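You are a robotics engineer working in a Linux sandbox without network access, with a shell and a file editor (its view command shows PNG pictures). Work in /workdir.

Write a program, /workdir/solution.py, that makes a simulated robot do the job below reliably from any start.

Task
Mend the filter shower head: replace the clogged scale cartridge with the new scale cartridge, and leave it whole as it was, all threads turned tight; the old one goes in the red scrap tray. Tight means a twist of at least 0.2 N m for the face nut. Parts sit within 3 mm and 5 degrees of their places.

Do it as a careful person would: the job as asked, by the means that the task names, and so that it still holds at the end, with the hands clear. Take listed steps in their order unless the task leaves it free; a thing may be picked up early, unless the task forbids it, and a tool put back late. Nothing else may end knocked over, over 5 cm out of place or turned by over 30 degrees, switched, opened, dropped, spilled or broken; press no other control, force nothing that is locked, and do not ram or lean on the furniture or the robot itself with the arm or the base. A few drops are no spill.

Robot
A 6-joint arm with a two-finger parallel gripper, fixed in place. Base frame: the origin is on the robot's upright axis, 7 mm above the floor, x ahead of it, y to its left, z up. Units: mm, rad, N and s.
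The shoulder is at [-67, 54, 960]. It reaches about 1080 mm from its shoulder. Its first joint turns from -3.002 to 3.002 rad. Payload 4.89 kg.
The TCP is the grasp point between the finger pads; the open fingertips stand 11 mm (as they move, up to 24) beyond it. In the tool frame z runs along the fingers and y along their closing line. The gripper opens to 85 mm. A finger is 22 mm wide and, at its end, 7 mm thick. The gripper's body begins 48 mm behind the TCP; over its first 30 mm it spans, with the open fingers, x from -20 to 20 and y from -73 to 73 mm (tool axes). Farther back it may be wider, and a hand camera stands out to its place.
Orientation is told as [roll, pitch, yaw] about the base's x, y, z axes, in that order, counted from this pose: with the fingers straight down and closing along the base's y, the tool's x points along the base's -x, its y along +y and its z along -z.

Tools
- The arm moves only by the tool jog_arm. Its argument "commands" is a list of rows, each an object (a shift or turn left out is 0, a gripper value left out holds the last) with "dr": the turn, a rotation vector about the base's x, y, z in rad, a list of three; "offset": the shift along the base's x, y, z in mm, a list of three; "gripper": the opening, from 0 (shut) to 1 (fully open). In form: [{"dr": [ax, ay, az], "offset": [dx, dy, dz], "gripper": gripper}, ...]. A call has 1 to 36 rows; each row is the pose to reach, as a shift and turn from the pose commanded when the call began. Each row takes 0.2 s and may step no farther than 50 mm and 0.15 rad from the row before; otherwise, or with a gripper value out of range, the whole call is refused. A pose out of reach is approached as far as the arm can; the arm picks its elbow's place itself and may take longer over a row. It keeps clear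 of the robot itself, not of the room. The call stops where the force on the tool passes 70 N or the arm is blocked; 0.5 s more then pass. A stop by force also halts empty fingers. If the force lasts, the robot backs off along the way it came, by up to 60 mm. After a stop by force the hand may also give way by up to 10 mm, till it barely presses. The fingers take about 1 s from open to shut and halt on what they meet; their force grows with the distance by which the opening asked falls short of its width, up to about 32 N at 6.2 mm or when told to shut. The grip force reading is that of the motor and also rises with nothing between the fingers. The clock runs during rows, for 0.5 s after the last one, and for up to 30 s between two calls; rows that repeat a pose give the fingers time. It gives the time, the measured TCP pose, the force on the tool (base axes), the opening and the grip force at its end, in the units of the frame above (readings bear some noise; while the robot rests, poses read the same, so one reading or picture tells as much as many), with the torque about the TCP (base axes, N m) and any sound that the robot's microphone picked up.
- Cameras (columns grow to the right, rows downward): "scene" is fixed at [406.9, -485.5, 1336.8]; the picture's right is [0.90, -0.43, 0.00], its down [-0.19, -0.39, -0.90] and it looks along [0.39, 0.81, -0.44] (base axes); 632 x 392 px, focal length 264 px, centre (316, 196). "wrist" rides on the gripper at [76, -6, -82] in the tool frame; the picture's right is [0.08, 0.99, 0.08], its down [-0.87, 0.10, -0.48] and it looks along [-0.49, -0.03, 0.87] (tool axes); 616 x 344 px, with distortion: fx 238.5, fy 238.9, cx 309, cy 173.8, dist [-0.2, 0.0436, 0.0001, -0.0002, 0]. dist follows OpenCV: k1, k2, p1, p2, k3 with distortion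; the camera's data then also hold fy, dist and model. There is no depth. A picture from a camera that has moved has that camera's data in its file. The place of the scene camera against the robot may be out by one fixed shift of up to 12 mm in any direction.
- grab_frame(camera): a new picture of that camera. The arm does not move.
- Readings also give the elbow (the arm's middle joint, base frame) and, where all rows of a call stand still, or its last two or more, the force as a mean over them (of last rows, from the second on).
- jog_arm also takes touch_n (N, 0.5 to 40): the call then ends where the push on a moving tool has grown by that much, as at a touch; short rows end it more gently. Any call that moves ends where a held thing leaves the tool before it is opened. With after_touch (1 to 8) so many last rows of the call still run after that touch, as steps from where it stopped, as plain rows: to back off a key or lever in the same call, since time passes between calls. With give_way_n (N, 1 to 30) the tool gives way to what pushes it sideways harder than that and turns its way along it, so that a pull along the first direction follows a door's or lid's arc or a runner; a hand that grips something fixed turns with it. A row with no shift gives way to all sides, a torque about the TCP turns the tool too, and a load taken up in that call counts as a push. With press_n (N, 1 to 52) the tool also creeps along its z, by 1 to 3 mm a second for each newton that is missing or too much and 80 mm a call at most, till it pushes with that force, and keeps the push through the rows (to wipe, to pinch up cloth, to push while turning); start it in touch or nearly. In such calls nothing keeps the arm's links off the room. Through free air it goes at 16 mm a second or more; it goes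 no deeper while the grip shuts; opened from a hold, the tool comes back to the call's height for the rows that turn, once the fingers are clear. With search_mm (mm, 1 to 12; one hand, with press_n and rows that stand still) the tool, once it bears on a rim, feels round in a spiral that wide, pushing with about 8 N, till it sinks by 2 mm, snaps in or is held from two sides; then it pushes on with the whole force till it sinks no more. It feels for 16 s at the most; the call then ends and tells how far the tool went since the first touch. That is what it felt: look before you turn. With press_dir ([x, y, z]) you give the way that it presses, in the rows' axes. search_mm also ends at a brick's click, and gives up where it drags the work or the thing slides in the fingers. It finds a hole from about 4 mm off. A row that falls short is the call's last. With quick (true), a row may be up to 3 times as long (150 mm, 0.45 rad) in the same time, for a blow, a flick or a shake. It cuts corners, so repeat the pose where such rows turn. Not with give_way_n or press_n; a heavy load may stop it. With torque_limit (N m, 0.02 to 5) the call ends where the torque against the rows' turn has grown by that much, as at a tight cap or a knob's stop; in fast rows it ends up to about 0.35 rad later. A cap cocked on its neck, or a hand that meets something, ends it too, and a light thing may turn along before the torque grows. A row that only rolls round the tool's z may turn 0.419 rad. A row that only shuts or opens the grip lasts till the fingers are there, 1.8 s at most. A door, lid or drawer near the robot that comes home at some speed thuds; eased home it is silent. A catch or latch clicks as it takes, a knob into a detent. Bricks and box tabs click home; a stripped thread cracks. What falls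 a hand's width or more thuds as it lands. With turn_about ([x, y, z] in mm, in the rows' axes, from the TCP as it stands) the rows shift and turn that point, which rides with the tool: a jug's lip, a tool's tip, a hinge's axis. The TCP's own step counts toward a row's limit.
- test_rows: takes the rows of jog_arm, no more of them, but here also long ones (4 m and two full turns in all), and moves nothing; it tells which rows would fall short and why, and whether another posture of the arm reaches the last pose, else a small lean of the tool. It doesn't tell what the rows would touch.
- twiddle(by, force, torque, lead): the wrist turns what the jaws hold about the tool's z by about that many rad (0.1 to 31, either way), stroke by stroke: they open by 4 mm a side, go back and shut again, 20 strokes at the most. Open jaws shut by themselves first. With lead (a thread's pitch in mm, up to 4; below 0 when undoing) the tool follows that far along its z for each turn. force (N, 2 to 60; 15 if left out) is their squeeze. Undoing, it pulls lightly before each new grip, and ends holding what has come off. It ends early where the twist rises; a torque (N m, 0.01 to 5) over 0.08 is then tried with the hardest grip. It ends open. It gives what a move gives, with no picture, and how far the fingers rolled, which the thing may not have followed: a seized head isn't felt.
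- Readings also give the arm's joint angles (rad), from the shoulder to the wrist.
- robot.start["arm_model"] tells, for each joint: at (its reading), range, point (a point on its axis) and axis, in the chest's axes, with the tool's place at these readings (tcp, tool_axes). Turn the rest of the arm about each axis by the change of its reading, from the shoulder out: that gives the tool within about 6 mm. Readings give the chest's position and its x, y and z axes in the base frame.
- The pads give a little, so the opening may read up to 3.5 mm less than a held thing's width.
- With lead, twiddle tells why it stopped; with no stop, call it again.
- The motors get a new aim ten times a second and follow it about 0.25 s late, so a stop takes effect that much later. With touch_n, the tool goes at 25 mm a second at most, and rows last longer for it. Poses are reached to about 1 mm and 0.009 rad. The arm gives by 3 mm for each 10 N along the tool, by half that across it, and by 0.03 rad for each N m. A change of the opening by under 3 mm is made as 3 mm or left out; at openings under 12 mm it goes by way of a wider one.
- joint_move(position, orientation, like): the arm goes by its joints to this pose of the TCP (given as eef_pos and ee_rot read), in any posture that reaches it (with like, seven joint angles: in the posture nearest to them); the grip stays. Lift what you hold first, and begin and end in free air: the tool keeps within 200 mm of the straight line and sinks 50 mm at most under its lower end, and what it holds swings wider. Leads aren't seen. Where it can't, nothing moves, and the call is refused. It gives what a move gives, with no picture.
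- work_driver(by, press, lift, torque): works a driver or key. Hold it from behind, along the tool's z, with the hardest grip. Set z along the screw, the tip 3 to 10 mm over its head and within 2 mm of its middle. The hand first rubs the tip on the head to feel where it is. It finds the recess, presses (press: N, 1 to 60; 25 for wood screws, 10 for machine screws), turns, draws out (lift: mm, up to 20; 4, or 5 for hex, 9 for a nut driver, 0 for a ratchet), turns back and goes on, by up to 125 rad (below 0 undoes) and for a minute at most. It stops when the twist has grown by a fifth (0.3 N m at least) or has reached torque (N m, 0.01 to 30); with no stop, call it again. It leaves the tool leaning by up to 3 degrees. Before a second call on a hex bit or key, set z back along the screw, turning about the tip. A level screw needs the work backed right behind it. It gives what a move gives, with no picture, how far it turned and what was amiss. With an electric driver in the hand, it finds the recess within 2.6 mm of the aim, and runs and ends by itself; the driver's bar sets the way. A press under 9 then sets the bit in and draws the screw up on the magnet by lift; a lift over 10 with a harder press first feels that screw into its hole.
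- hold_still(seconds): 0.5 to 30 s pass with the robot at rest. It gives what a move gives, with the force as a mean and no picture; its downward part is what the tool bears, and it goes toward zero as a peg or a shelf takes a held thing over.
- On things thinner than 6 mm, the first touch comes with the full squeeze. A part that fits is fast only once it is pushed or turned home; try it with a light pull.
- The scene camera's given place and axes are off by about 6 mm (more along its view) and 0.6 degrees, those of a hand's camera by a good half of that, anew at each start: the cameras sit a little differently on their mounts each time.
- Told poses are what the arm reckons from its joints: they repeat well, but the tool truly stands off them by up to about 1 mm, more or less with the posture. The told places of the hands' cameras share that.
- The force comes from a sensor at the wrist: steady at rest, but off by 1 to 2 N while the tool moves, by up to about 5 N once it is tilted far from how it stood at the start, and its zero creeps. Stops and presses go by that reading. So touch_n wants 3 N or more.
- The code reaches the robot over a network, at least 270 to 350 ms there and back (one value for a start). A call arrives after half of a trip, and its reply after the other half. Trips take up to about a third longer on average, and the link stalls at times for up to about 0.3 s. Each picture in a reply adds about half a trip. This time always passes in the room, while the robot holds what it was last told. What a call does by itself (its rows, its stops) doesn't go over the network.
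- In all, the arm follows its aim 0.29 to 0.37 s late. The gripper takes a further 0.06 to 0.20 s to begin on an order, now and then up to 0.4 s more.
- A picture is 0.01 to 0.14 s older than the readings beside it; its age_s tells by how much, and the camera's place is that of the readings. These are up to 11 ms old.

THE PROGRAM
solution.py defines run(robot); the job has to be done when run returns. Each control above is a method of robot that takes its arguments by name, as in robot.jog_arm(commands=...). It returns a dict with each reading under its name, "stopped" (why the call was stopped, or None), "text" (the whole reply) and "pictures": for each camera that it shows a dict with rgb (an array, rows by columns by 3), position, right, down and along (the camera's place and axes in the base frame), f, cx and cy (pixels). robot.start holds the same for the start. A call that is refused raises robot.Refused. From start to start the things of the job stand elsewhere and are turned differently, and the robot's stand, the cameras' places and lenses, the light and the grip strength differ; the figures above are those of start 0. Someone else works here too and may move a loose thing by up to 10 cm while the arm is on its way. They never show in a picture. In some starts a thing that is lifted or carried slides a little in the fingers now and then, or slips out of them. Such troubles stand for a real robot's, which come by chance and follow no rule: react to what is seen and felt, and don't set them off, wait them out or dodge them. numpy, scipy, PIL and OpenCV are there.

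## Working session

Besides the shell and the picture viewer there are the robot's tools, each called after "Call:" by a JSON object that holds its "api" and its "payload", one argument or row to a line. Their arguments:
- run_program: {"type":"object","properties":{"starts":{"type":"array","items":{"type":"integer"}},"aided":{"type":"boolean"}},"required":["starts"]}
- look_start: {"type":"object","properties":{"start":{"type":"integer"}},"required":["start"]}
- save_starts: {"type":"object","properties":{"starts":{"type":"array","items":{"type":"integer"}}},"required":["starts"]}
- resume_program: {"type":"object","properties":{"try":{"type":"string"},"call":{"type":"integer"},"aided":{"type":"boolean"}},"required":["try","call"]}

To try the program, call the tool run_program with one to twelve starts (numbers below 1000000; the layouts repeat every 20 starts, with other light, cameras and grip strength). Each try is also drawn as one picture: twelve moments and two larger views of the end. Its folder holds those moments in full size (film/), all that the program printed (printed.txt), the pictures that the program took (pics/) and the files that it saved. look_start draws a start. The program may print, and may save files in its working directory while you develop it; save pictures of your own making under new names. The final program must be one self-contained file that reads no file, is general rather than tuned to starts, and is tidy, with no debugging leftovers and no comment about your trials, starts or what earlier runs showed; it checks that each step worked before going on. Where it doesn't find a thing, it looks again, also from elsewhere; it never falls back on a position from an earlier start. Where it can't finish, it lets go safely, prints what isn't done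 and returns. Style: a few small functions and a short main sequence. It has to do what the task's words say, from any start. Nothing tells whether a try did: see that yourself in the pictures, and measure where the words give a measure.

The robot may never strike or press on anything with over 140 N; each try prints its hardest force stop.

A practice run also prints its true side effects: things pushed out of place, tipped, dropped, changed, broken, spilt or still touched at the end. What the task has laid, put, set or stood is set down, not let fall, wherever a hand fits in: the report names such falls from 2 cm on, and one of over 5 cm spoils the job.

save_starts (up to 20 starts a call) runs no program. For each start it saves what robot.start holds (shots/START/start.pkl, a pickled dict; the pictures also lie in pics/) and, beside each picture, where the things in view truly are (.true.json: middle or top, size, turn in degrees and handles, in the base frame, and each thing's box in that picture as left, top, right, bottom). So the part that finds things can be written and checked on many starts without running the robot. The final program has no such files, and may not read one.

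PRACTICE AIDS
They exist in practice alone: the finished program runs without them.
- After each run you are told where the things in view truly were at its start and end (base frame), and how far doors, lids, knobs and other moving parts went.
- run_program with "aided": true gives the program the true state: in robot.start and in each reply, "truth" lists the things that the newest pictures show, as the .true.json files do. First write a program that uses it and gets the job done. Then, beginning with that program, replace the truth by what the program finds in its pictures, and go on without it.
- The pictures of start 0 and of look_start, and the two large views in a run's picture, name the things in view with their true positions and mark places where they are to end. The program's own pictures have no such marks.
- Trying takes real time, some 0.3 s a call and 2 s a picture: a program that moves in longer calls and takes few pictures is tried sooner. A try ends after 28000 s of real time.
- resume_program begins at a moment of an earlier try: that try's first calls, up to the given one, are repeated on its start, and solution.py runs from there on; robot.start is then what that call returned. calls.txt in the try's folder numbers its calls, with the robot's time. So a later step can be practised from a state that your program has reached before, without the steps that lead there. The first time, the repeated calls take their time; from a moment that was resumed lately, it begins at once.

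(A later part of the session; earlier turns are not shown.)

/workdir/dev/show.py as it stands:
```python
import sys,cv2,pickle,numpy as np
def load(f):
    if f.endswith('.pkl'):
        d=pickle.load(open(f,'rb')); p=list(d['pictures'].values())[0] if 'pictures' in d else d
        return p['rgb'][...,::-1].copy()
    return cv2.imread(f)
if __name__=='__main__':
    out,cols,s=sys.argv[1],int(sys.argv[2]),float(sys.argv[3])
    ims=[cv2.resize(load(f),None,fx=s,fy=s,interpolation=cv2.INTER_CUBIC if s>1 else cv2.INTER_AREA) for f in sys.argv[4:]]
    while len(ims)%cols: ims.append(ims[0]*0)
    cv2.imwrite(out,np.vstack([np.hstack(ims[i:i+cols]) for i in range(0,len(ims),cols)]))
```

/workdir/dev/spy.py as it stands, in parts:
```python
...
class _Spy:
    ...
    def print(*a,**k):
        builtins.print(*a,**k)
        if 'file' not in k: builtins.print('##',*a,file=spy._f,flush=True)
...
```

Call:
{"api": "run_program", "payload": {
  "starts": [2,3,4,5,7,8,9,10,11,12,13,14],
  "aided": true
}}

```text
start 2: the program ran to its end; ended at 728 s after 247 calls; force stops 0; side effects: none; picture: runs/008_start2/film.png
truly, at the start (base frame, mm): new scale cartridge middle [558.0, 278.0, 744.0], turned 34.0 degrees; filter barrel middle [612.0, 421.0, 784.0], turned 10.0 degrees; swirl disc middle [612.0, 421.0, 806.0], turned 10.0 degrees; spray plate middle [612.0, 421.0, 814.0], turned 10.0 degrees; face nut middle [612.0, 421.0, 826.0], turned -153.0 degrees; red scrap tray top [740.0, 251.0, 739.0], turned -54.0 degrees; wall bracket pack middle [765.0, -89.0, 765.0], turned -66.0 degrees; scrap tray middle [740.0, 251.0, 748.0], turned -54.0 degrees
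truly, at the end (base frame, mm): filter barrel middle [612.0, 421.0, 784.0], turned 10.0 degrees; swirl disc middle [612.0, 421.0, 806.0], turned 11.0 degrees; spray plate middle [612.0, 421.0, 814.0], turned 11.0 degrees; face nut middle [612.0, 421.0, 825.0], turned -146.0 degrees; clogged scale cartridge middle [740.0, 250.0, 748.0], turned 10.0 degrees; scrap tray middle [741.0, 251.0, 748.0], turned -54.0 degrees; leaflet middle [929.0, 458.0, 868.0], turned -72.0 degrees

start 3: the program ran to its end; ended at 765 s after 259 calls; force stops 0; side effects: none; picture: runs/008_start3/film.png
truly, at the start (base frame, mm): new scale cartridge middle [463.0, 473.0, 745.0], turned -45.0 degrees; filter barrel middle [623.0, 479.0, 785.0], turned 12.0 degrees; swirl disc middle [623.0, 479.0, 807.0], turned 12.0 degrees; spray plate middle [623.0, 479.0, 815.0], turned 12.0 degrees; face nut middle [623.0, 479.0, 827.0], turned 117.0 degrees; red scrap tray top [715.0, 209.0, 740.0], turned -156.0 degrees; scrap tray middle [715.0, 209.0, 749.0], turned -156.0 degrees
truly, at the end (base frame, mm): filter barrel middle [623.0, 479.0, 785.0], turned 12.0 degrees; swirl disc middle [623.0, 479.0, 807.0], turned 13.0 degrees; spray plate middle [623.0, 479.0, 815.0], turned 13.0 degrees; face nut middle [623.0, 479.0, 826.0], turned -63.0 degrees; clogged scale cartridge middle [715.0, 208.0, 749.0], turned 12.0 degrees; red scrap tray top [716.0, 209.0, 740.0], turned -156.0 degrees; leaflet middle [922.0, 567.0, 869.0], turned -86.0 degrees; scrap tray middle [716.0, 209.0, 749.0], turned -156.0 degrees
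STUCK new scale cartridge 64.86666666666667
STUCK carbon block 26.56666666666672
MOVED spray plate [623. 609. 740.] [687. 590. 740.]

start 4: the program ran to its end; ended at 1121 s after 276 calls; force stops 0; side effects: none; picture: runs/008_start4/film.png
truly, at the start (base frame, mm): new scale cartridge middle [709.0, -57.0, 752.0], turned 66.0 degrees; filter barrel middle [880.0, 52.0, 791.0], turned -12.0 degrees; swirl disc middle [880.0, 52.0, 813.0], turned -12.0 degrees; spray plate middle [880.0, 52.0, 821.0], turned -12.0 degrees; face nut middle [880.0, 52.0, 834.0], turned -90.0 degrees; red scrap tray top [824.0, -145.0, 746.0], turned 4.0 degrees; scrap tray middle [824.0, -145.0, 755.0], turned 4.0 degrees
truly, at the end (base frame, mm): new scale cartridge middle [880.0, 52.0, 807.0], turned -107.0 degrees; filter barrel middle [880.0, 53.0, 791.0], turned -13.0 degrees; swirl disc middle [880.0, 53.0, 830.0], turned -36.0 degrees; spray plate middle [880.0, 53.0, 838.0], turned -39.0 degrees; face nut middle [886.0, 54.0, 850.0], turned -70.0 degrees; red scrap tray top [824.0, -145.0, 746.0], turned 4.0 degrees; scrap tray middle [824.0, -145.0, 755.0], turned 4.0 degrees; leaflet middle [1220.0, -127.0, 875.0], turned -108.0 degrees
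STUCK new scale cartridge 25.134166666666715
STUCK new scale cartridge 25.234166666666624
STUCK steel sieve 34.33416666666665
STUCK carbon block 17.334166666666647
STUCK carbon block 17.634166666666715
STUCK swirl disc 16.76750000000004
STUCK swirl disc 16.76750000000004
STUCK spray plate 17.067499999999995
STUCK spray plate 16.967500000000086
STUCK face nut 17.107500000000073
STUCK face nut 17.00750000000005

start 5: the program ran to its end; ended at 1037 s after 257 calls; force stops 1, the hardest at 85 N; side effects: none; picture: runs/008_start5/film.png
truly, at the start (base frame, mm): new scale cartridge middle [854.0, 105.0, 746.0], turned -129.0 degrees; filter barrel middle [920.0, 179.0, 785.0], turned -14.0 degrees; swirl disc middle [920.0, 179.0, 807.0], turned -14.0 degrees; spray plate middle [920.0, 179.0, 815.0], turned -14.0 degrees; face nut middle [920.0, 179.0, 827.0], turned -14.0 degrees; red scrap tray top [956.0, -33.0, 741.0], turned 27.0 degrees
truly, at the end (base frame, mm): new scale cartridge middle [920.0, 179.0, 812.0], turned 15.0 degrees; filter barrel middle [920.0, 178.0, 785.0], turned -14.0 degrees; swirl disc middle [919.0, 179.0, 825.0], turned -16.0 degrees; spray plate middle [920.0, 180.0, 833.0], turned -15.0 degrees; face nut middle [911.0, 197.0, 844.0], turned -173.0 degrees; red scrap tray top [956.0, -33.0, 741.0], turned 27.0 degrees; scrap tray middle [956.0, -33.0, 749.0], turned 27.0 degrees; leaflet middle [1185.0, 24.0, 870.0], turned -102.0 degrees
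STUCK new scale cartridge 52.66666666666663
STUCK new scale cartridge 35.76666666666665
STUCK steel sieve 47.76666666666665
STUCK carbon block 40.26666666666665
STUCK swirl disc 29.600000000000023
STUCK swirl disc 17.100000000000023
STUCK spray plate 16.800000000000068
STUCK spray plate 17.0
STUCK face nut 17.040000000000077
STUCK face nut 17.1400000000001

start 7: the program ran to its end; ended at 708 s after 246 calls; force stops 0; side effects: none; picture: runs/008_start7/film.png
truly, at the start (base frame, mm): new scale cartridge middle [786.0, 212.0, 742.0], turned 138.0 degrees; filter barrel middle [706.0, 106.0, 781.0], turned -9.0 degrees; swirl disc middle [706.0, 106.0, 804.0], turned -9.0 degrees; spray plate middle [706.0, 106.0, 812.0], turned -9.0 degrees; face nut middle [706.0, 106.0, 824.0], turned -28.0 degrees; red scrap tray top [678.0, -188.0, 737.0], turned -97.0 degrees; scrap tray middle [678.0, -188.0, 746.0], turned -97.0 degrees
truly, at the end (base frame, mm): filter barrel middle [705.0, 106.0, 781.0], turned -10.0 degrees; swirl disc middle [707.0, 106.0, 804.0], turned -10.0 degrees; spray plate middle [706.0, 106.0, 812.0], turned -16.0 degrees; face nut middle [706.0, 106.0, 823.0], turned -19.0 degrees; clogged scale cartridge middle [678.0, -188.0, 746.0], turned -10.0 degrees; red scrap tray top [678.0, -188.0, 737.0], turned -97.0 degrees; leaflet middle [1018.0, 106.0, 866.0], turned -113.0 degrees; scrap tray middle [678.0, -188.0, 746.0], turned -97.0 degrees

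start 8: the program ran to its end; ended at 769 s after 252 calls; force stops 0; side effects: none; picture: runs/008_start8/film.png
truly, at the start (base frame, mm): new scale cartridge middle [921.0, 240.0, 749.0], turned 23.0 degrees; filter barrel middle [872.0, 131.0, 788.0], turned -7.0 degrees; spray plate middle [872.0, 131.0, 819.0], turned -7.0 degrees; face nut middle [872.0, 131.0, 831.0], turned -25.0 degrees; red scrap tray top [840.0, -97.0, 744.0], turned -65.0 degrees
truly, at the end (base frame, mm): filter barrel middle [871.0, 133.0, 788.0], turned -8.0 degrees; swirl disc middle [873.0, 131.0, 811.0], turned -8.0 degrees; spray plate middle [873.0, 131.0, 819.0], turned -7.0 degrees; face nut middle [872.0, 131.0, 830.0], turned -8.0 degrees; clogged scale cartridge middle [840.0, -98.0, 753.0], turned -7.0 degrees; red scrap tray top [840.0, -97.0, 744.0], turned -65.0 degrees; scrap tray middle [840.0, -97.0, 753.0], turned -65.0 degrees; leaflet middle [1162.0, -11.0, 873.0], turned -101.0 degrees
STUCK carbon block 41.21791666666661
STUCK swirl disc 29.45124999999996

start 9: the program ran to its end; ended at 731 s after 246 calls; force stops 0; side effects: none; picture: runs/008_start9/film.png
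truly, at the start (base frame, mm): new scale cartridge middle [659.0, 213.0, 756.0], turned 54.0 degrees; filter barrel middle [695.0, 323.0, 795.0], turned -2.0 degrees; swirl disc middle [695.0, 323.0, 818.0], turned -2.0 degrees; spray plate middle [695.0, 323.0, 826.0], turned -2.0 degrees; face nut middle [695.0, 323.0, 837.0], turned -2.0 degrees; red scrap tray top [667.0, 111.0, 751.0], turned -80.0 degrees; scrap tray middle [667.0, 111.0, 760.0], turned -80.0 degrees
truly, at the end (base frame, mm): filter barrel middle [695.0, 324.0, 795.0], turned -2.0 degrees; swirl disc middle [695.0, 323.0, 818.0], turned -2.0 degrees; spray plate middle [695.0, 323.0, 826.0], turned -2.0 degrees; face nut middle [695.0, 323.0, 837.0], turned 176.0 degrees; clogged scale cartridge middle [667.0, 112.0, 760.0], turned -2.0 degrees; red scrap tray top [667.0, 111.0, 751.0], turned -80.0 degrees; scrap tray middle [667.0, 111.0, 760.0], turned -80.0 degrees; leaflet middle [1001.0, 199.0, 880.0], turned -110.0 degrees

start 10: the program crashed; ended at 448 s after 140 calls; force stops 0; side effects: none; picture: runs/008_start10/film.png
truly, at the start (base frame, mm): new scale cartridge middle [721.0, 537.0, 748.0], turned -133.0 degrees; filter barrel middle [781.0, 399.0, 787.0], turned 8.0 degrees; swirl disc middle [781.0, 399.0, 810.0], turned 8.0 degrees; spray plate middle [781.0, 399.0, 818.0], turned 8.0 degrees; face nut middle [781.0, 399.0, 829.0], turned 8.0 degrees; red scrap tray top [825.0, 210.0, 743.0], turned 37.0 degrees
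truly, at the end (base frame, mm): new scale cartridge middle [782.0, 401.0, 856.0], turned -90.0 degrees; carbon block middle [780.0, 399.0, 800.0], turned 9.0 degrees; filter barrel middle [781.0, 400.0, 787.0], turned 15.0 degrees; swirl disc middle [691.0, 169.0, 743.0], turned 9.0 degrees; spray plate middle [631.0, 569.0, 743.0], turned 9.0 degrees; face nut middle [700.0, 269.0, 747.0], turned -165.0 degrees; red scrap tray top [825.0, 210.0, 743.0], turned 37.0 degrees; scrap tray middle [825.0, 210.0, 752.0], turned 37.0 degrees
LOST new scale cartridge
TILTED {'name': 'new scale cartridge', 'centre': [719.0, 537.0, 760.0], 'size': [42.0, 42.0, 18.0], 'yaw': -89.0, 'tilt': 90, 'foot_top_z': [731.0, 790.0]}
STUCK new scale cartridge 65.76666666666665
STUCK new scale cartridge 65.5666666666666
Traceback (most recent call last):
  File "solution.py", line 138, in run
    _run(spy)
    ~~~~^^^^^
  File "solution.py", line 84, in run
    pick(part); a.move(z=gz(part,Z+110)); a.move(H,None,0); a.look()
    ~~~~^^^^^^
  File "solution.py", line 66, in pick
    raise RuntimeError('pick')
RuntimeError: pick

start 11: the program ran to its end; ended at 724 s after 250 calls; force stops 0; side effects: none; picture: runs/008_start11/film.png
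truly, at the start (base frame, mm): new scale cartridge middle [574.0, 336.0, 748.0], turned 156.0 degrees; filter barrel middle [721.0, 407.0, 787.0], turned 13.0 degrees; swirl disc middle [721.0, 407.0, 809.0], turned 13.0 degrees; spray plate middle [721.0, 407.0, 817.0], turned 13.0 degrees; face nut middle [721.0, 407.0, 831.0], turned 151.0 degrees; red scrap tray top [706.0, 235.0, 742.0], turned -95.0 degrees; scrap tray middle [706.0, 235.0, 751.0], turned -95.0 degrees
truly, at the end (base frame, mm): filter barrel middle [721.0, 407.0, 787.0], turned 14.0 degrees; swirl disc middle [721.0, 407.0, 809.0], turned 14.0 degrees; spray plate middle [721.0, 407.0, 817.0], turned 14.0 degrees; face nut middle [721.0, 407.0, 829.0], turned -148.0 degrees; clogged scale cartridge middle [707.0, 235.0, 752.0], turned 14.0 degrees; red scrap tray top [706.0, 235.0, 742.0], turned -95.0 degrees; scrap tray middle [706.0, 235.0, 751.0], turned -95.0 degrees; leaflet middle [1069.0, 349.0, 871.0], turned -73.0 degrees
STUCK carbon block 3.434166666666556

start 12: the program ran to its end; ended at 1174 s after 275 calls; force stops 0; side effects: sh nut was dropped, not set down; picture: runs/008_start12/film.png
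truly, at the start (base frame, mm): new scale cartridge middle [656.0, 252.0, 757.0], turned 70.0 degrees; filter barrel middle [722.0, 408.0, 796.0], turned 4.0 degrees; swirl disc middle [722.0, 408.0, 818.0], turned 4.0 degrees; spray plate middle [722.0, 408.0, 826.0], turned 4.0 degrees; face nut middle [722.0, 408.0, 837.0], turned 4.0 degrees; red scrap tray top [761.0, 223.0, 751.0], turned -92.0 degrees; scrap tray middle [761.0, 223.0, 760.0], turned -92.0 degrees
truly, at the end (base frame, mm): filter barrel middle [722.0, 409.0, 796.0], turned 4.0 degrees; swirl disc middle [723.0, 407.0, 835.0], turned 3.0 degrees; spray plate middle [723.0, 407.0, 843.0], turned 2.0 degrees; face nut middle [767.0, 320.0, 755.0], turned 175.0 degrees; red scrap tray top [761.0, 223.0, 751.0], turned -92.0 degrees; scrap tray middle [761.0, 223.0, 760.0], turned -92.0 degrees; leaflet middle [1060.0, 383.0, 880.0], turned -82.0 degrees
STUCK new scale cartridge 64.16666666666663
STUCK new scale cartridge 24.366666666666674
STUCK steel sieve 50.366666666666674
STUCK carbon block 17.866666666666674
STUCK carbon block 17.76666666666665
STUCK swirl disc 17.700000000000045
STUCK swirl disc 17.700000000000045
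STUCK spray plate 17.200000000000045
STUCK spray plate 17.5
STUCK face nut 17.540000000000077
STUCK face nut 17.240000000000123

start 13: the program ran to its end; ended at 726 s after 259 calls; force stops 0; side effects: none; picture: runs/008_start13/film.png
truly, at the start (base frame, mm): new scale cartridge middle [778.0, 81.0, 755.0], turned -103.0 degrees; filter barrel middle [770.0, 243.0, 795.0], turned 1.0 degrees; swirl disc middle [770.0, 243.0, 817.0], turned 1.0 degrees; spray plate middle [770.0, 243.0, 825.0], turned 1.0 degrees; face nut middle [770.0, 243.0, 839.0], turned -19.0 degrees; red scrap tray top [584.0, 205.0, 750.0], turned -134.0 degrees
truly, at the end (base frame, mm): filter barrel middle [771.0, 244.0, 795.0], turned 1.0 degrees; swirl disc middle [770.0, 243.0, 817.0], turned 2.0 degrees; spray plate middle [770.0, 243.0, 825.0], turned 1.0 degrees; face nut middle [770.0, 243.0, 836.0], turned 167.0 degrees; clogged scale cartridge middle [584.0, 205.0, 759.0], turned 1.0 degrees; red scrap tray top [584.0, 205.0, 750.0], turned -134.0 degrees; scrap tray middle [584.0, 205.0, 759.0], turned -134.0 degrees; leaflet middle [1109.0, 181.0, 879.0], turned -93.0 degrees
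STUCK steel sieve 34.285416666666606
STUCK carbon block 20.485416666666538
MOVED filter barrel [730. 464. 765.] [817. 434. 765.]
STUCK swirl disc 19.918749999999932

start 14: the program crashed; ended at 393 s after 136 calls; force stops 0; side effects: none; picture: runs/008_start14/film.png
truly, at the start (base frame, mm): new scale cartridge middle [642.0, 149.0, 748.0], turned -15.0 degrees; filter barrel middle [695.0, 307.0, 787.0], turned 6.0 degrees; swirl disc middle [695.0, 307.0, 810.0], turned 6.0 degrees; spray plate middle [695.0, 307.0, 818.0], turned 6.0 degrees; face nut middle [695.0, 307.0, 829.0], turned 6.0 degrees; red scrap tray top [748.0, 45.0, 743.0], turned -61.0 degrees
truly, at the end (base frame, mm): 
Traceback (most recent call last):
  File "solution.py", line 138, in run
    _run(spy)
    ~~~~^^^^^
  File "solution.py", line 84, in run
    pick(part); a.move(z=gz(part,Z+110)); a.move(H,None,0); a.look()
    ~~~~^^^^^^
  File "solution.py", line 66, in pick
    raise RuntimeError('pick')
RuntimeError: pick
```

```bash
cd /workdir; cat > dev/trace.py <<'EOF'
import sys,glob,pickle,numpy as np
for R in sys.argv[1:]:
    print(R); last={}
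    for f in sorted(glob.glob(R+'/s*.pkl')):
        d=pickle.load(open(f,'rb')); s=d['state']; n=d['tag'].split(':')[1].replace('_',' ')
        t=[x for x in d['truth'] if x['name']==n]
        if s['grasp_force']>10 and n:
            if not t: print(f[-7:-4],d['tag'],'unseen',s['finger_gap']); continue
            o=np.array(t[0]['centre'])-s['eef_pos']
            if np.hypot(*o[:2])>1.6 or t[0]['tilt']>1 or (n in last and abs(last[n]-o[2])>1.3): print(f[-7:-4],d['tag'],o.round(1),'prev z',round(last.get(n,0),1),'tilt',t[0]['tilt'],s['finger_gap'],s['grasp_force'])
            last[n]=o[2]
EOF
python3 dev/trace.py runs/008_start{2,3,7,8,9,11,13}; for s in 4 5 10 12 14; do python3 dev/trace.py runs/008_start$s | head -7; done
```

```text
runs/008_start2
177 pick:filter_barrel [  1.9  -0.9 -14.4] prev z -15.9 tilt 0 57.2 41.2
228 pick:face_nut [  0.6  -0.3 -16.9] prev z -20.7 tilt 0 29.7 41.8
runs/008_start3
240 pick:face_nut [  0.9  -0.2 -18.3] prev z -24.0 tilt 0 29.5 82.5
runs/008_start7
227 pick:face_nut [  0.6  -0.1 -17.8] prev z -22.1 tilt 0 30.0 97.1
runs/008_start8
233 pick:face_nut [  0.   -0.9 -18.6] prev z -22.0 tilt 0 29.0 41.7
runs/008_start9
070 down:filter_barrel [  1.6  -0.5 -17.1] prev z 0 tilt 0 58.1 68.7
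096 down:steel_sieve [  1.3   1.  -20. ] prev z 0 tilt 0 41.7 65.3
227 pick:face_nut [  0.7  -0.2 -17.1] prev z -22.7 tilt 0 30.0 71.9
runs/008_start11
032 down:face_nut [ -1.6   0.6 -22.1] prev z 0 tilt 1 29.9 82.8
231 pick:face_nut [  0.2   0.5 -17.5] prev z -22.1 tilt 0 29.9 82.6
runs/008_start13
240 pick:face_nut [  1.    0.3 -17.5] prev z -19.6 tilt 1 28.8 47.5
runs/008_start4
195 pick:swirl_disc [ -0.3   0.2 -16.3] prev z -18.1 tilt 0 56.2 37.1
241 pick:face_nut [ -0.2   1.  -17.8] prev z -21.9 tilt 0 30.0 37.7
runs/008_start5
032 down:face_nut [ -0.8   2.4 -21.3] prev z 0 tilt 0 28.7 91.2
045 down:spray_plate [  1.3   1.7 -16.7] prev z 0 tilt 0 56.0 87.8
058 down:swirl_disc [  0.9   2.4 -17. ] prev z 0 tilt 0 56.0 85.5
071 down:filter_barrel [  1.3   1.7 -16.5] prev z 0 tilt 0 56.0 86.8
084 down:carbon_block [  0.4   2.1 -20.2] prev z 0 tilt 0 40.3 86.6
098 pick:new_scale_cartridge [ -0.8   1.4 -15.3] prev z 0 tilt 0 42.0 86.3
runs/008_start10
098 pick:new_scale_cartridge [-0.1  0.2 -2.2] prev z -17.5 tilt 90 40.4 50.2
runs/008_start12
111 pick:new_scale_cartridge [ -2.    0.6 -13. ] prev z 0 tilt 0 41.2 83.0
156 pick:carbon_block [ -0.2   0.4 -18. ] prev z -19.5 tilt 0 41.5 82.2
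242 pick:face_nut [  0.    0.6 -16.9] prev z -22.9 tilt 0 29.5 87.9
runs/008_start14
044 down:spray_plate unseen 57.6
057 down:swirl_disc unseen 57.6
070 down:filter_barrel unseen 57.6
083 down:carbon_block unseen 41.6
096 down:steel_sieve unseen 41.6
111 down:clogged_scale_cartridge unseen 41.6
```

```bash
cd /workdir; for s in 4 5 10 12 14; do echo == $s; grep -e twi runs/008_start$s/log.txt | head -3 | cut -c1-170; awk '$1<125' runs/008_start$s/log.txt | grep -e 'down:' | grep -e PIC | cut -c1-90 | tr '\n' ';'; echo; done; python3 - <<'EOF'
import sys,glob; sys.path.insert(0,'dev')
from show import *
rows=[]
for s in (4,5,10,12,14):
    fs=[f for f in sorted(glob.glob(f'runs/008_start{s}/s*.pkl'))][10:]
    fs=[f for f in fs if pickle.load(open(f,'rb'))['tag'].startswith(':')][0:13:2]
    rows.append(np.hstack([load(f)[70:300,200:420] for f in fs]))
cv2.imwrite('dev/v1.png',np.vstack(rows))
EOF
```

```text
== 4
26 : twi 120.3 [879.5, 52.2, 857.6] [0.0, -0.005, 2.606] F [0.05, -0.23, -0.57] Tz 0.01 g 44.8 0.0  {'fingers rolled': -15.184, 'strokes': 6}
27 : twi 184.0 [879.7, 52.4, 861.7] [0.007, 0.005, 2.609] F [-0.13, -0.08, -0.16] Tz -0.01 g 44.8 0.0  {'fingers rolled': -12.566, 'strokes': 5}
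28 : twi 216.8 [879.9, 51.5, 868.2] [0.0, 0.01, 2.609] F [0.4, 0.8, -1.3] Tz -0.01 g 30.0 38.2 it has come off its thread and is still held {'fingers rolled': -6.283, 'st
32 down:face_nut PIC ([860.0, 182.0, 856.0], 1);37 down:face_nut PIC ([860.0, 182.0, 750.0], 0);45 down:spray_plate PIC ([760.0, 183.0, 856.0], 0);50 down:spray_plate PIC ([760.0, 182.0, 747.0], 0);58 down:swirl_disc PIC ([820.0, 273.0, 856.0], 0);63 down:swirl_disc PIC ([820.0, 272.0, 747.0], 0);71 down:filter_barrel PIC ([730.0, 312.0, 870.0], 0);76 down:filter_barrel PIC ([730.0, 312.0, 761.0], 0);84 down:carbon_block PIC ([730.0, -246.0, 857.0], 0);89 down:carbon_block PIC ([730.0, -247.0, 748.0], 0);97 down:steel_sieve PIC ([880.0, 52.0, 856.0], 0);102 down:steel_sieve PIC ([880.0, 52.0, 795.0], 0);
== 5
26 : twi 113.3 [920.3, 176.5, 853.1] [-0.017, -0.012, 2.632] F [0.27, -0.27, 0.15] Tz -0.02 g 42.9 0.0  {'fingers rolled': -15.184, 'strokes': 6}
27 : twi 179.5 [920.9, 176.6, 856.3] [0.005, -0.005, 2.651] F [0.14, -0.28, -0.4] Tz 0.0 g 42.9 0.4  {'fingers rolled': -12.566, 'strokes': 5}
28 : twi 241.6 [920.2, 176.4, 864.1] [-0.004, -0.002, 2.66] F [0.4, 0.3, -0.9] Tz -0.01 g 29.3 91.6 it has come off its thread and is still held {'fingers rolled': -12.56
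32 down:face_nut PIC ([829.0, 312.0, 852.0], 0);37 down:face_nut PIC ([830.0, 311.0, 744.0], 0);45 down:spray_plate PIC ([811.0, 20.0, 851.0], 0);50 down:spray_plate PIC ([811.0, 20.0, 741.0], 0);58 down:swirl_disc PIC ([770.0, 391.0, 851.0], 0);63 down:swirl_disc PIC ([770.0, 390.0, 741.0], 0);71 down:filter_barrel PIC ([821.0, -79.0, 865.0], 0);76 down:filter_barrel PIC ([821.0, -79.0, 755.0], 0);84 down:carbon_block PIC ([920.0, 181.0, 851.0], 0);89 down:carbon_block PIC ([920.0, 180.0, 798.0], 0);
== 10
25 : twi 112.6 [781.4, 398.7, 852.9] [-0.019, -0.01, 2.96] F [-0.18, 0.07, -0.46] Tz 0.0 g 44.4 0.0  {'fingers rolled': -15.533, 'strokes': 6}
26 : twi 178.3 [781.4, 399.4, 855.5] [0.002, -0.01, 2.967] F [0.13, -0.5, -0.35] Tz 0.01 g 43.9 0.0  {'fingers rolled': -12.566, 'strokes': 5}
27 : twi 226.5 [780.7, 399.1, 862.8] [0.011, -0.003, 2.967] F [-0.3, -0.2, -0.8] Tz 0.01 g 28.8 55.9 it has come off its thread and is still held {'fingers rolled': -9.42
31 down:face_nut PIC ([700.0, 269.0, 856.0], 1);36 down:face_nut PIC ([700.0, 269.0, 747.0], 0);44 down:spray_plate PIC ([630.0, 569.0, 853.0], 0);49 down:spray_plate PIC ([631.0, 569.0, 743.0], 0);57 down:swirl_disc PIC ([691.0, 169.0, 853.0], 0);62 down:swirl_disc PIC ([691.0, 169.0, 743.0], 0);70 down:filter_barrel PIC ([781.0, 399.0, 867.0], 0);75 down:filter_barrel PIC ([781.0, 400.0, 787.0], 0);
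== 12
26 : twi 116.7 [721.8, 407.7, 862.6] [0.014, -0.003, 2.972] F [-0.13, 0.37, 0.35] Tz 0.0 g 44.5 0.2  {'fingers rolled': -15.533, 'strokes': 6}
27 : twi 183.5 [722.0, 407.3, 866.2] [-0.01, -0.002, 2.974] F [-0.34, -0.02, -0.19] Tz -0.01 g 44.5 0.1  {'fingers rolled': -12.566, 'strokes': 5}
28 : twi 250.4 [721.5, 407.6, 874.6] [-0.012, -0.003, 2.984] F [-0.3, 0.6, -0.5] Tz -0.01 g 29.5 87.8 it has come off its thread and is still held {'fingers rolled': -12.
32 down:face_nut PIC ([693.0, 538.0, 859.0], 1);37 down:face_nut PIC ([692.0, 538.0, 755.0], 0);45 down:spray_plate PIC ([592.0, 538.0, 861.0], 0);50 down:spray_plate PIC ([593.0, 539.0, 752.0], 0);58 down:swirl_disc PIC ([572.0, 199.0, 861.0], 0);63 down:swirl_disc PIC ([573.0, 199.0, 752.0], 0);71 down:filter_barrel PIC ([582.0, 638.0, 876.0], 0);76 down:filter_barrel PIC ([582.0, 638.0, 766.0], 0);84 down:carbon_block PIC ([652.0, 139.0, 861.0], 0);89 down:carbon_block PIC ([652.0, 139.0, 753.0], 0);97 down:steel_sieve PIC ([722.0, 408.0, 861.0], 0);102 down:steel_sieve PIC ([723.0, 408.0, 800.0], 0);
== 14
25 : twi 114.8 [694.4, 306.8, 855.0] [-0.009, -0.009, 2.967] F [-0.52, -0.13, 0.18] Tz -0.01 g 43.9 0.1  {'fingers rolled': -15.533, 'strokes': 6}
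26 : twi 181.7 [694.4, 307.5, 859.2] [0.012, -0.007, 2.979] F [-0.38, -0.18, 0.45] Tz 0.01 g 43.9 0.0  {'fingers rolled': -12.566, 'strokes': 5}
27 : twi 231.8 [694.4, 307.1, 868.3] [0.012, -0.004, 2.985] F [-0.3, -0.4, -0.3] Tz -0.01 g 29.6 88.8 it has come off its thread and is still held {'fingers rolled': -9.4
31 down:face_nut PIC ([695.0, 437.0, 851.0], 0);36 down:face_nut PIC;44 down:spray_plate PIC;49 down:spray_plate PIC;57 down:swirl_disc PIC;62 down:swirl_disc PIC;70 down:filter_barrel PIC;75 down:filter_barrel PIC;83 down:carbon_block PIC;88 down:carbon_block PIC;96 down:steel_sieve PIC;101 down:steel_sieve PIC;111 down:clogged_scale_cartridge PIC;116 down:clogged_scale_cartridge PIC;Traceback (most recent call last):
  File "<stdin>", line 7, in <module>
  File "/workdir/dev/show.py", line 5, in load
    return p['rgb'][...,::-1].copy()
           ~^^^^^^^
KeyError: 'rgb'
```

View /workdir/dev/v1.png

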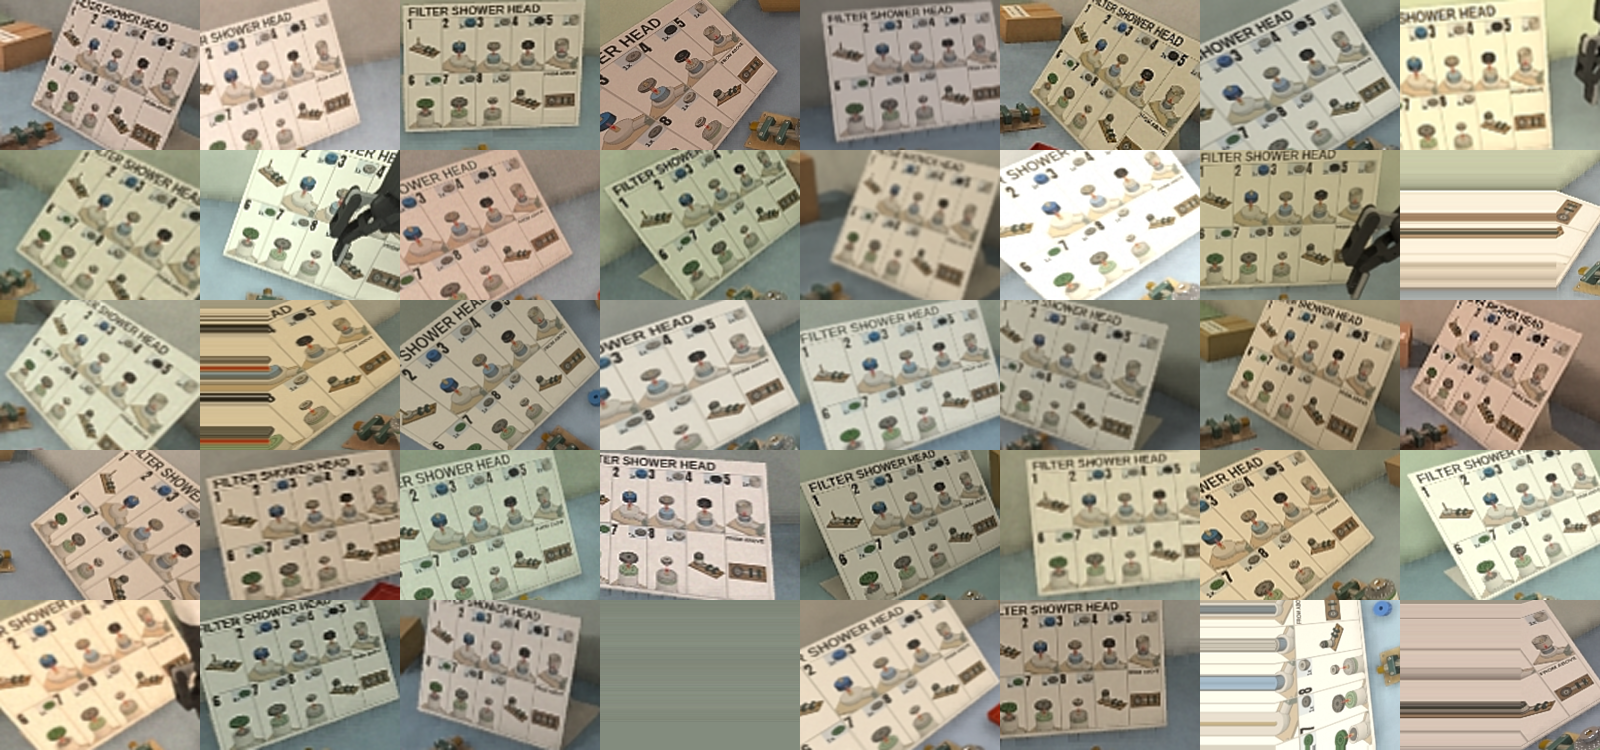

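```bash
cd /workdir; sed -i "s/if 'pictures' in d else d/if 'pictures' in d else d['pic']/" dev/show.py; sed -n 29,38p runs/008_start14/log.txt | cut -c1-150; echo; sed -n 76,102p runs/008_start10/log.txt | cut -c1-170;  sed -n 12,25p runs/008_start5/log.txt | grep -v PIC| cut -c1-200; python3 dev/show.py dev/v1.png 3 0.8 runs/008_start14/s0{31,36,44}.pkl runs/008_start10/s0{84,87,89}.pkl
```

```text
29 : PIC
30 down:face_nut jog 239.6 [695.0, 436.8, 875.9] [-0.002, 0.003, 0.001] F [0.1, -0.1, -0.7] Tz 0.01 g 29.6 88.6  
31 down:face_nut PIC ([695.0, 437.0, 851.0], 0)
32 down:face_nut jog 241.4 [695.0, 437.0, 778.2] [-0.003, 0.005, 0.001] F [0.0, -0.1, 0.2] Tz 0.01 g 0.0 27.4 stopped in row 3: the held thing left th
33 down:face_nut jog 244.5 [694.9, 437.1, 763.2] [-0.002, 0.003, 0.001] F [0.2, 0.3, 0.6] Tz 0.03 g 0.0 65.9 stopped in row 10: TOUCH 
34 down:face_nut jog 247.1 [695.4, 437.0, 761.9] [-0.002, 0.003, 0.001] F [0.13, 0.17, 0.32] Tz 0.01 g 43.9 0.1  
35 down:face_nut jog 248.6 [694.5, 436.6, 877.8] [-0.002, 0.0, 0.002] F [0.1, 0.6, 0.1] Tz -0.01 g 43.9 0.0  
36 down:face_nut PIC
37 : jog 250.8 [694.9, 306.5, 878.3] [0.002, 0.0, 0.002] F [0.2, 0.2, -0.2] Tz 0.0 g 72.0 0.1  
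38 : PIC

76 pick:new_scale_cartridge jog 304.5 [780.5, 399.1, 883.0] [-0.003, 0.0, -0.002] F [0.0, -0.1, -1.1] Tz 0.0 g 85.2 0.1  
77 pick:new_scale_cartridge jog 306.3 [720.0, 536.9, 881.2] [0.0, 0.009, 0.007] F [-0.1, -0.8, -0.7] Tz 0.0 g 85.2 0.0  
78 pick:new_scale_cartridge PIC ([721.0, 537.0, 748.0], 0)
79 pick:new_scale_cartridge jog 308.4 [720.2, 536.9, 796.8] [-0.005, 0.016, 0.007] F [-0.2, -0.7, -0.6] Tz 0.02 g 60.0 0.1  
80 pick:new_scale_cartridge PIC ([721.0, 537.0, 748.0], 0)
81 pick:new_scale_cartridge jog 311.3 [720.3, 536.7, 765.2] [-0.005, 0.014, 0.007] F [0.2, -0.2, -0.1] Tz 0.02 g 60.0 0.1  
82 pick:new_scale_cartridge jog 313.0 [720.3, 536.6, 765.5] [-0.005, 0.014, 0.007] F [0.09, -0.48, 0.02] Tz 0.03 g 40.8 55.9  
83 pick:new_scale_cartridge jog 314.6 [720.2, 536.6, 790.5] [-0.005, 0.014, 0.007] F [0.0, -0.8, -1.2] Tz 0.0 g 40.8 56.0  
84 pick:new_scale_cartridge PIC ([721.0, 537.0, 773.0], 0)
85 : jog 316.7 [720.1, 536.7, 875.1] [-0.005, 0.014, 0.007] F [-0.1, -0.7, -0.2] Tz 0.0 g 6.5 1.2 stopped in row 3: the held thing left the tool 
86 : jog 318.6 [780.9, 398.6, 875.2] [0.0, 0.0, -0.002] F [-0.4, -0.1, -0.3] Tz 0.03 g 0.0 35.9  
87 : PIC
## LOST new scale cartridge
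88 : jog 321.1 [780.6, 399.0, 1039.5] [0.0, 0.0, -0.002] F [-0.4, -0.8, -0.7] Tz 0.0 g 0.0 36.0  
89 : PIC
90 pick:new_scale_cartridge jog 324.1 [780.7, 399.0, 1039.5] [0.0, 0.0, -0.002] F [-0.1, -0.3, -0.6] Tz 0.01 g 85.2 0.1  
91 pick:new_scale_cartridge jog 326.3 [718.9, 537.1, 879.5] [-0.002, 0.0, -0.002] F [-0.3, -0.9, -0.7] Tz 0.01 g 85.2 0.0  
92 pick:new_scale_cartridge PIC ([719.0, 537.0, 760.0], 90)
## TILTED {'name': 'new scale cartridge', 'centre': [719.0, 537.0, 760.0], 'size': [42.0, 42.0, 18.0], 'yaw': -89.0, 'tilt': 90, 'foot_top_z': [731.0, 790.0]}
93 pick:new_scale_cartridge jog 328.4 [719.5, 537.0, 786.4] [0.0, 0.0, -0.002] F [-0.2, -0.6, 0.0] Tz 0.02 g 60.4 0.1  
94 pick:new_scale_cartridge PIC ([719.0, 537.0, 760.0], 90)
95 pick:new_scale_cartridge jog 331.4 [719.2, 536.6, 758.2] [0.0, 0.0, -0.002] F [0.4, -0.7, 0.9] Tz 0.02 g 60.4 0.0 stopped in row 7: TOUCH 
96 pick:new_scale_cartridge jog 333.6 [719.6, 536.9, 762.1] [0.0, -0.002, -0.002] F [-0.7, -1.49, 5.36] Tz 0.02 g 40.4 49.9  
97 pick:new_scale_cartridge jog 335.1 [719.1, 536.8, 783.2] [0.0, -0.002, -0.002] F [-0.2, -0.4, -0.9] Tz 0.0 g 40.4 50.2  
98 pick:new_scale_cartridge PIC ([719.0, 537.0, 781.0], 90)
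99 : jog 337.2 [719.2, 536.8, 872.7] [0.0, -0.002, -0.002] F [-0.2, -0.3, -1.0] Tz 0.01 g 40.4 50.0  
100 : jog 338.9 [781.4, 399.3, 873.1] [0.0, -0.002, -0.002] F [-0.4, -0.4, -0.7] Tz 0.01 g 40.4 49.9  
12 : jog 18.7 [679.7, 500.5, 1150.1] [0.0, -0.002, 0.0] F [0.6, 0.1, 0.1] Tz 0.0 g 85.3 0.0  
14 : jog 22.5 [919.5, 178.5, 957.4] [0.004, -0.002, 0.0] F [-0.1, 0.0, -0.3] Tz 0.01 g 85.3 0.1  
16 : jog 26.1 [920.2, 178.6, 871.9] [0.0, 0.003, -1.503] F [0.2, 0.1, 0.4] Tz 0.0 g 85.3 0.1  
18 move: jog 29.6 [920.5, 178.8, 872.3] [0.0, -0.004, 0.0] F [0.4, 0.0, 0.5] Tz 0.01 g 85.3 0.1  
19 : jog 32.8 [920.2, 178.8, 871.8] [0.0, -0.001, 1.505] F [0.1, 0.2, 0.1] Tz 0.0 g 85.3 0.1  
21 : jog 36.3 [920.1, 178.6, 871.4] [-0.002, 0.002, -0.002] F [0.4, 0.1, -0.9] Tz 0.01 g 85.3 0.1  
23 : jog 38.9 [920.1, 178.6, 871.7] [-0.002, 0.0, 0.0] F [0.57, 0.26, -0.72] Tz 0.01 g 42.0 0.0  
24 : jog 42.3 [920.0, 178.5, 842.1] [-0.002, 0.002, 0.0] F [-0.3, -0.1, 0.7] Tz 0.02 g 42.0 0.0 stopped in row 13: TOUCH 
25 : jog 43.4 [920.7, 179.6, 848.4] [-0.002, 0.0, 0.0] F [0.2, -0.3, -0.2] Tz 0.0 g 42.0 0.0  
```

View /workdir/dev/v1.png

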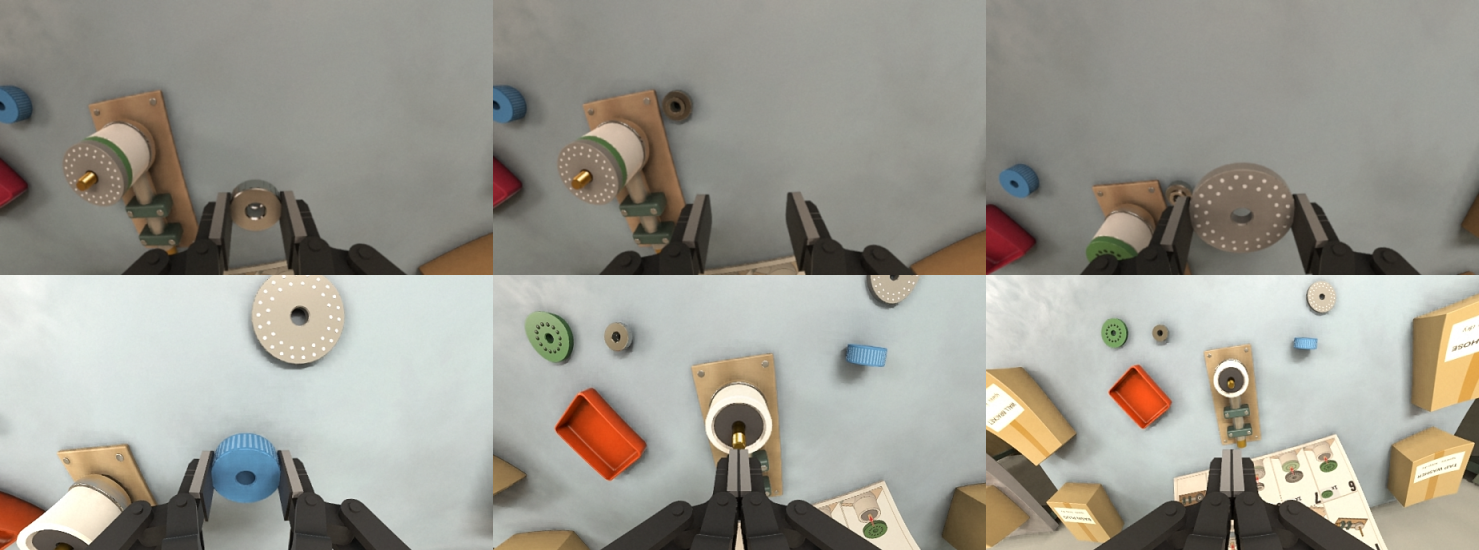

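```bash
cd /workdir; cat > dev/p1_const.py <<'EOF'
"""Replace the scale cartridge of the filter shower head.

The head is a stack of rings on an upright rod. They are taken off one by one, parked on the
table and put back in the leaflet's order. Lengths are in mm, angles in rad.
"""
from collections import namedtuple

import cv2
import numpy as np
from scipy import ndimage
from scipy.optimize import least_squares
from scipy.spatial.transform import Rotation

# seat: the height of the part's underside over the table when the head is whole.
Part = namedtuple("Part", "name radius bore height seat")
NUT = Part("face nut", 15, 6, 15, 82.5)
PLATE = Part("spray plate", 29, 6, 8, 74.5)
SWIRL = Part("swirl disc", 29, 6, 8, 66.5)
BARREL = Part("filter barrel", 29, 22.5, 36.5, 30)
CARBON = Part("carbon block", 21, 6, 10, 56)
SIEVE = Part("steel sieve", 21, 6, 8, 48)
OLD = Part("clogged scale cartridge", 21, 6, 18, 30)
NEW = Part("new scale cartridge", 21, 6, 18, 30)
ROD_TOP = 97
BEVEL = 0.6
UP = np.array([0.0, 0.0, 1.0])
Pose = namedtuple("Pose", "centre axis")
EOF
cat > dev/vis0.py <<'EOF'
exec(open('/workdir/dev/p1_const.py').read())
import glob,pickle
PARTS={p.name:p for p in (NUT,PLATE,SWIRL,BARREL,CARBON,SIEVE,OLD,NEW)}
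def tip_reach(gap): return np.interp(gap,[20,30,42,50,58,66,75,85],[24,23.5,22.2,20.9,19.3,17.3,14.7,10.8])
def project(p,pts,shift=0):
    q=(pts-p['position']-shift)@np.array([p['right'],p['down'],p['along']]).T
    xy=q[...,:2]/q[...,2:]; r2=(xy**2).sum(-1,keepdims=True); k=p['dist']
    return xy*(1+k[0]*r2+k[1]*r2**2)*[p['f'],p['fy']]+[p['cx'],p['cy']]
EOF
python3 - <<'EOF'
exec(open('/workdir/dev/vis0.py').read())
rows=[]
for s in ['007_start6','008_start7','008_start13']:
    row=[]
    for n in ['face nut','spray plate','swirl disc','filter barrel','carbon block','steel sieve','new scale cartridge']:
        for f in sorted(glob.glob(f'runs/{s}/s*.pkl'))[40:]:
            d=pickle.load(open(f,'rb'))
            if d['tag']=='pick:'+n.replace(' ','_') and d['state']['grasp_force']>10:
                c=np.array([t for t in d['truth'] if t['name']==n][0]['centre']); uv=project(d['pic'],c); k=int(d['pic']['f']*PARTS[n].radius/125*2.7)
                row.append(cv2.resize(cv2.getRectSubPix(d['pic']['rgb'][...,::-1].copy(),(k,k),tuple(uv)),(230,230),interpolation=cv2.INTER_CUBIC)); break
    rows.append(np.hstack(row))
cv2.imwrite('dev/v1.png',np.vstack(rows))
# mosaics
X,Y=np.meshgrid(np.arange(250,1150,4.),np.arange(-500,900,4.),indexing='ij')
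out=[]
for R in sorted(glob.glob('runs/00[78]_*'))[:12]:
    L=[]
    for f in sorted(glob.glob(R+'/s*.pkl'))[:6]:
        p=pickle.load(open(f,'rb'))['pic']; uv=project(p,np.dstack([X,Y,X*0+740])).astype('f4')
        im=cv2.remap(p['rgb'].astype('f4'),uv,None,cv2.INTER_LINEAR,borderValue=(np.nan,)*3); im[(im.max(-1)<70)&(uv[...,1]>190)]=np.nan; L.append(im)
    out.append(np.nan_to_num(np.nanmedian(L,0))[::-1,::-1,::-1].astype('u1'))
cv2.imwrite('dev/v2.png',np.vstack([np.hstack(out[i:i+4]) for i in range(0,12,4)]))
EOF
```

```text
<stdin>:21: RuntimeWarning: All-NaN slice encountered
```

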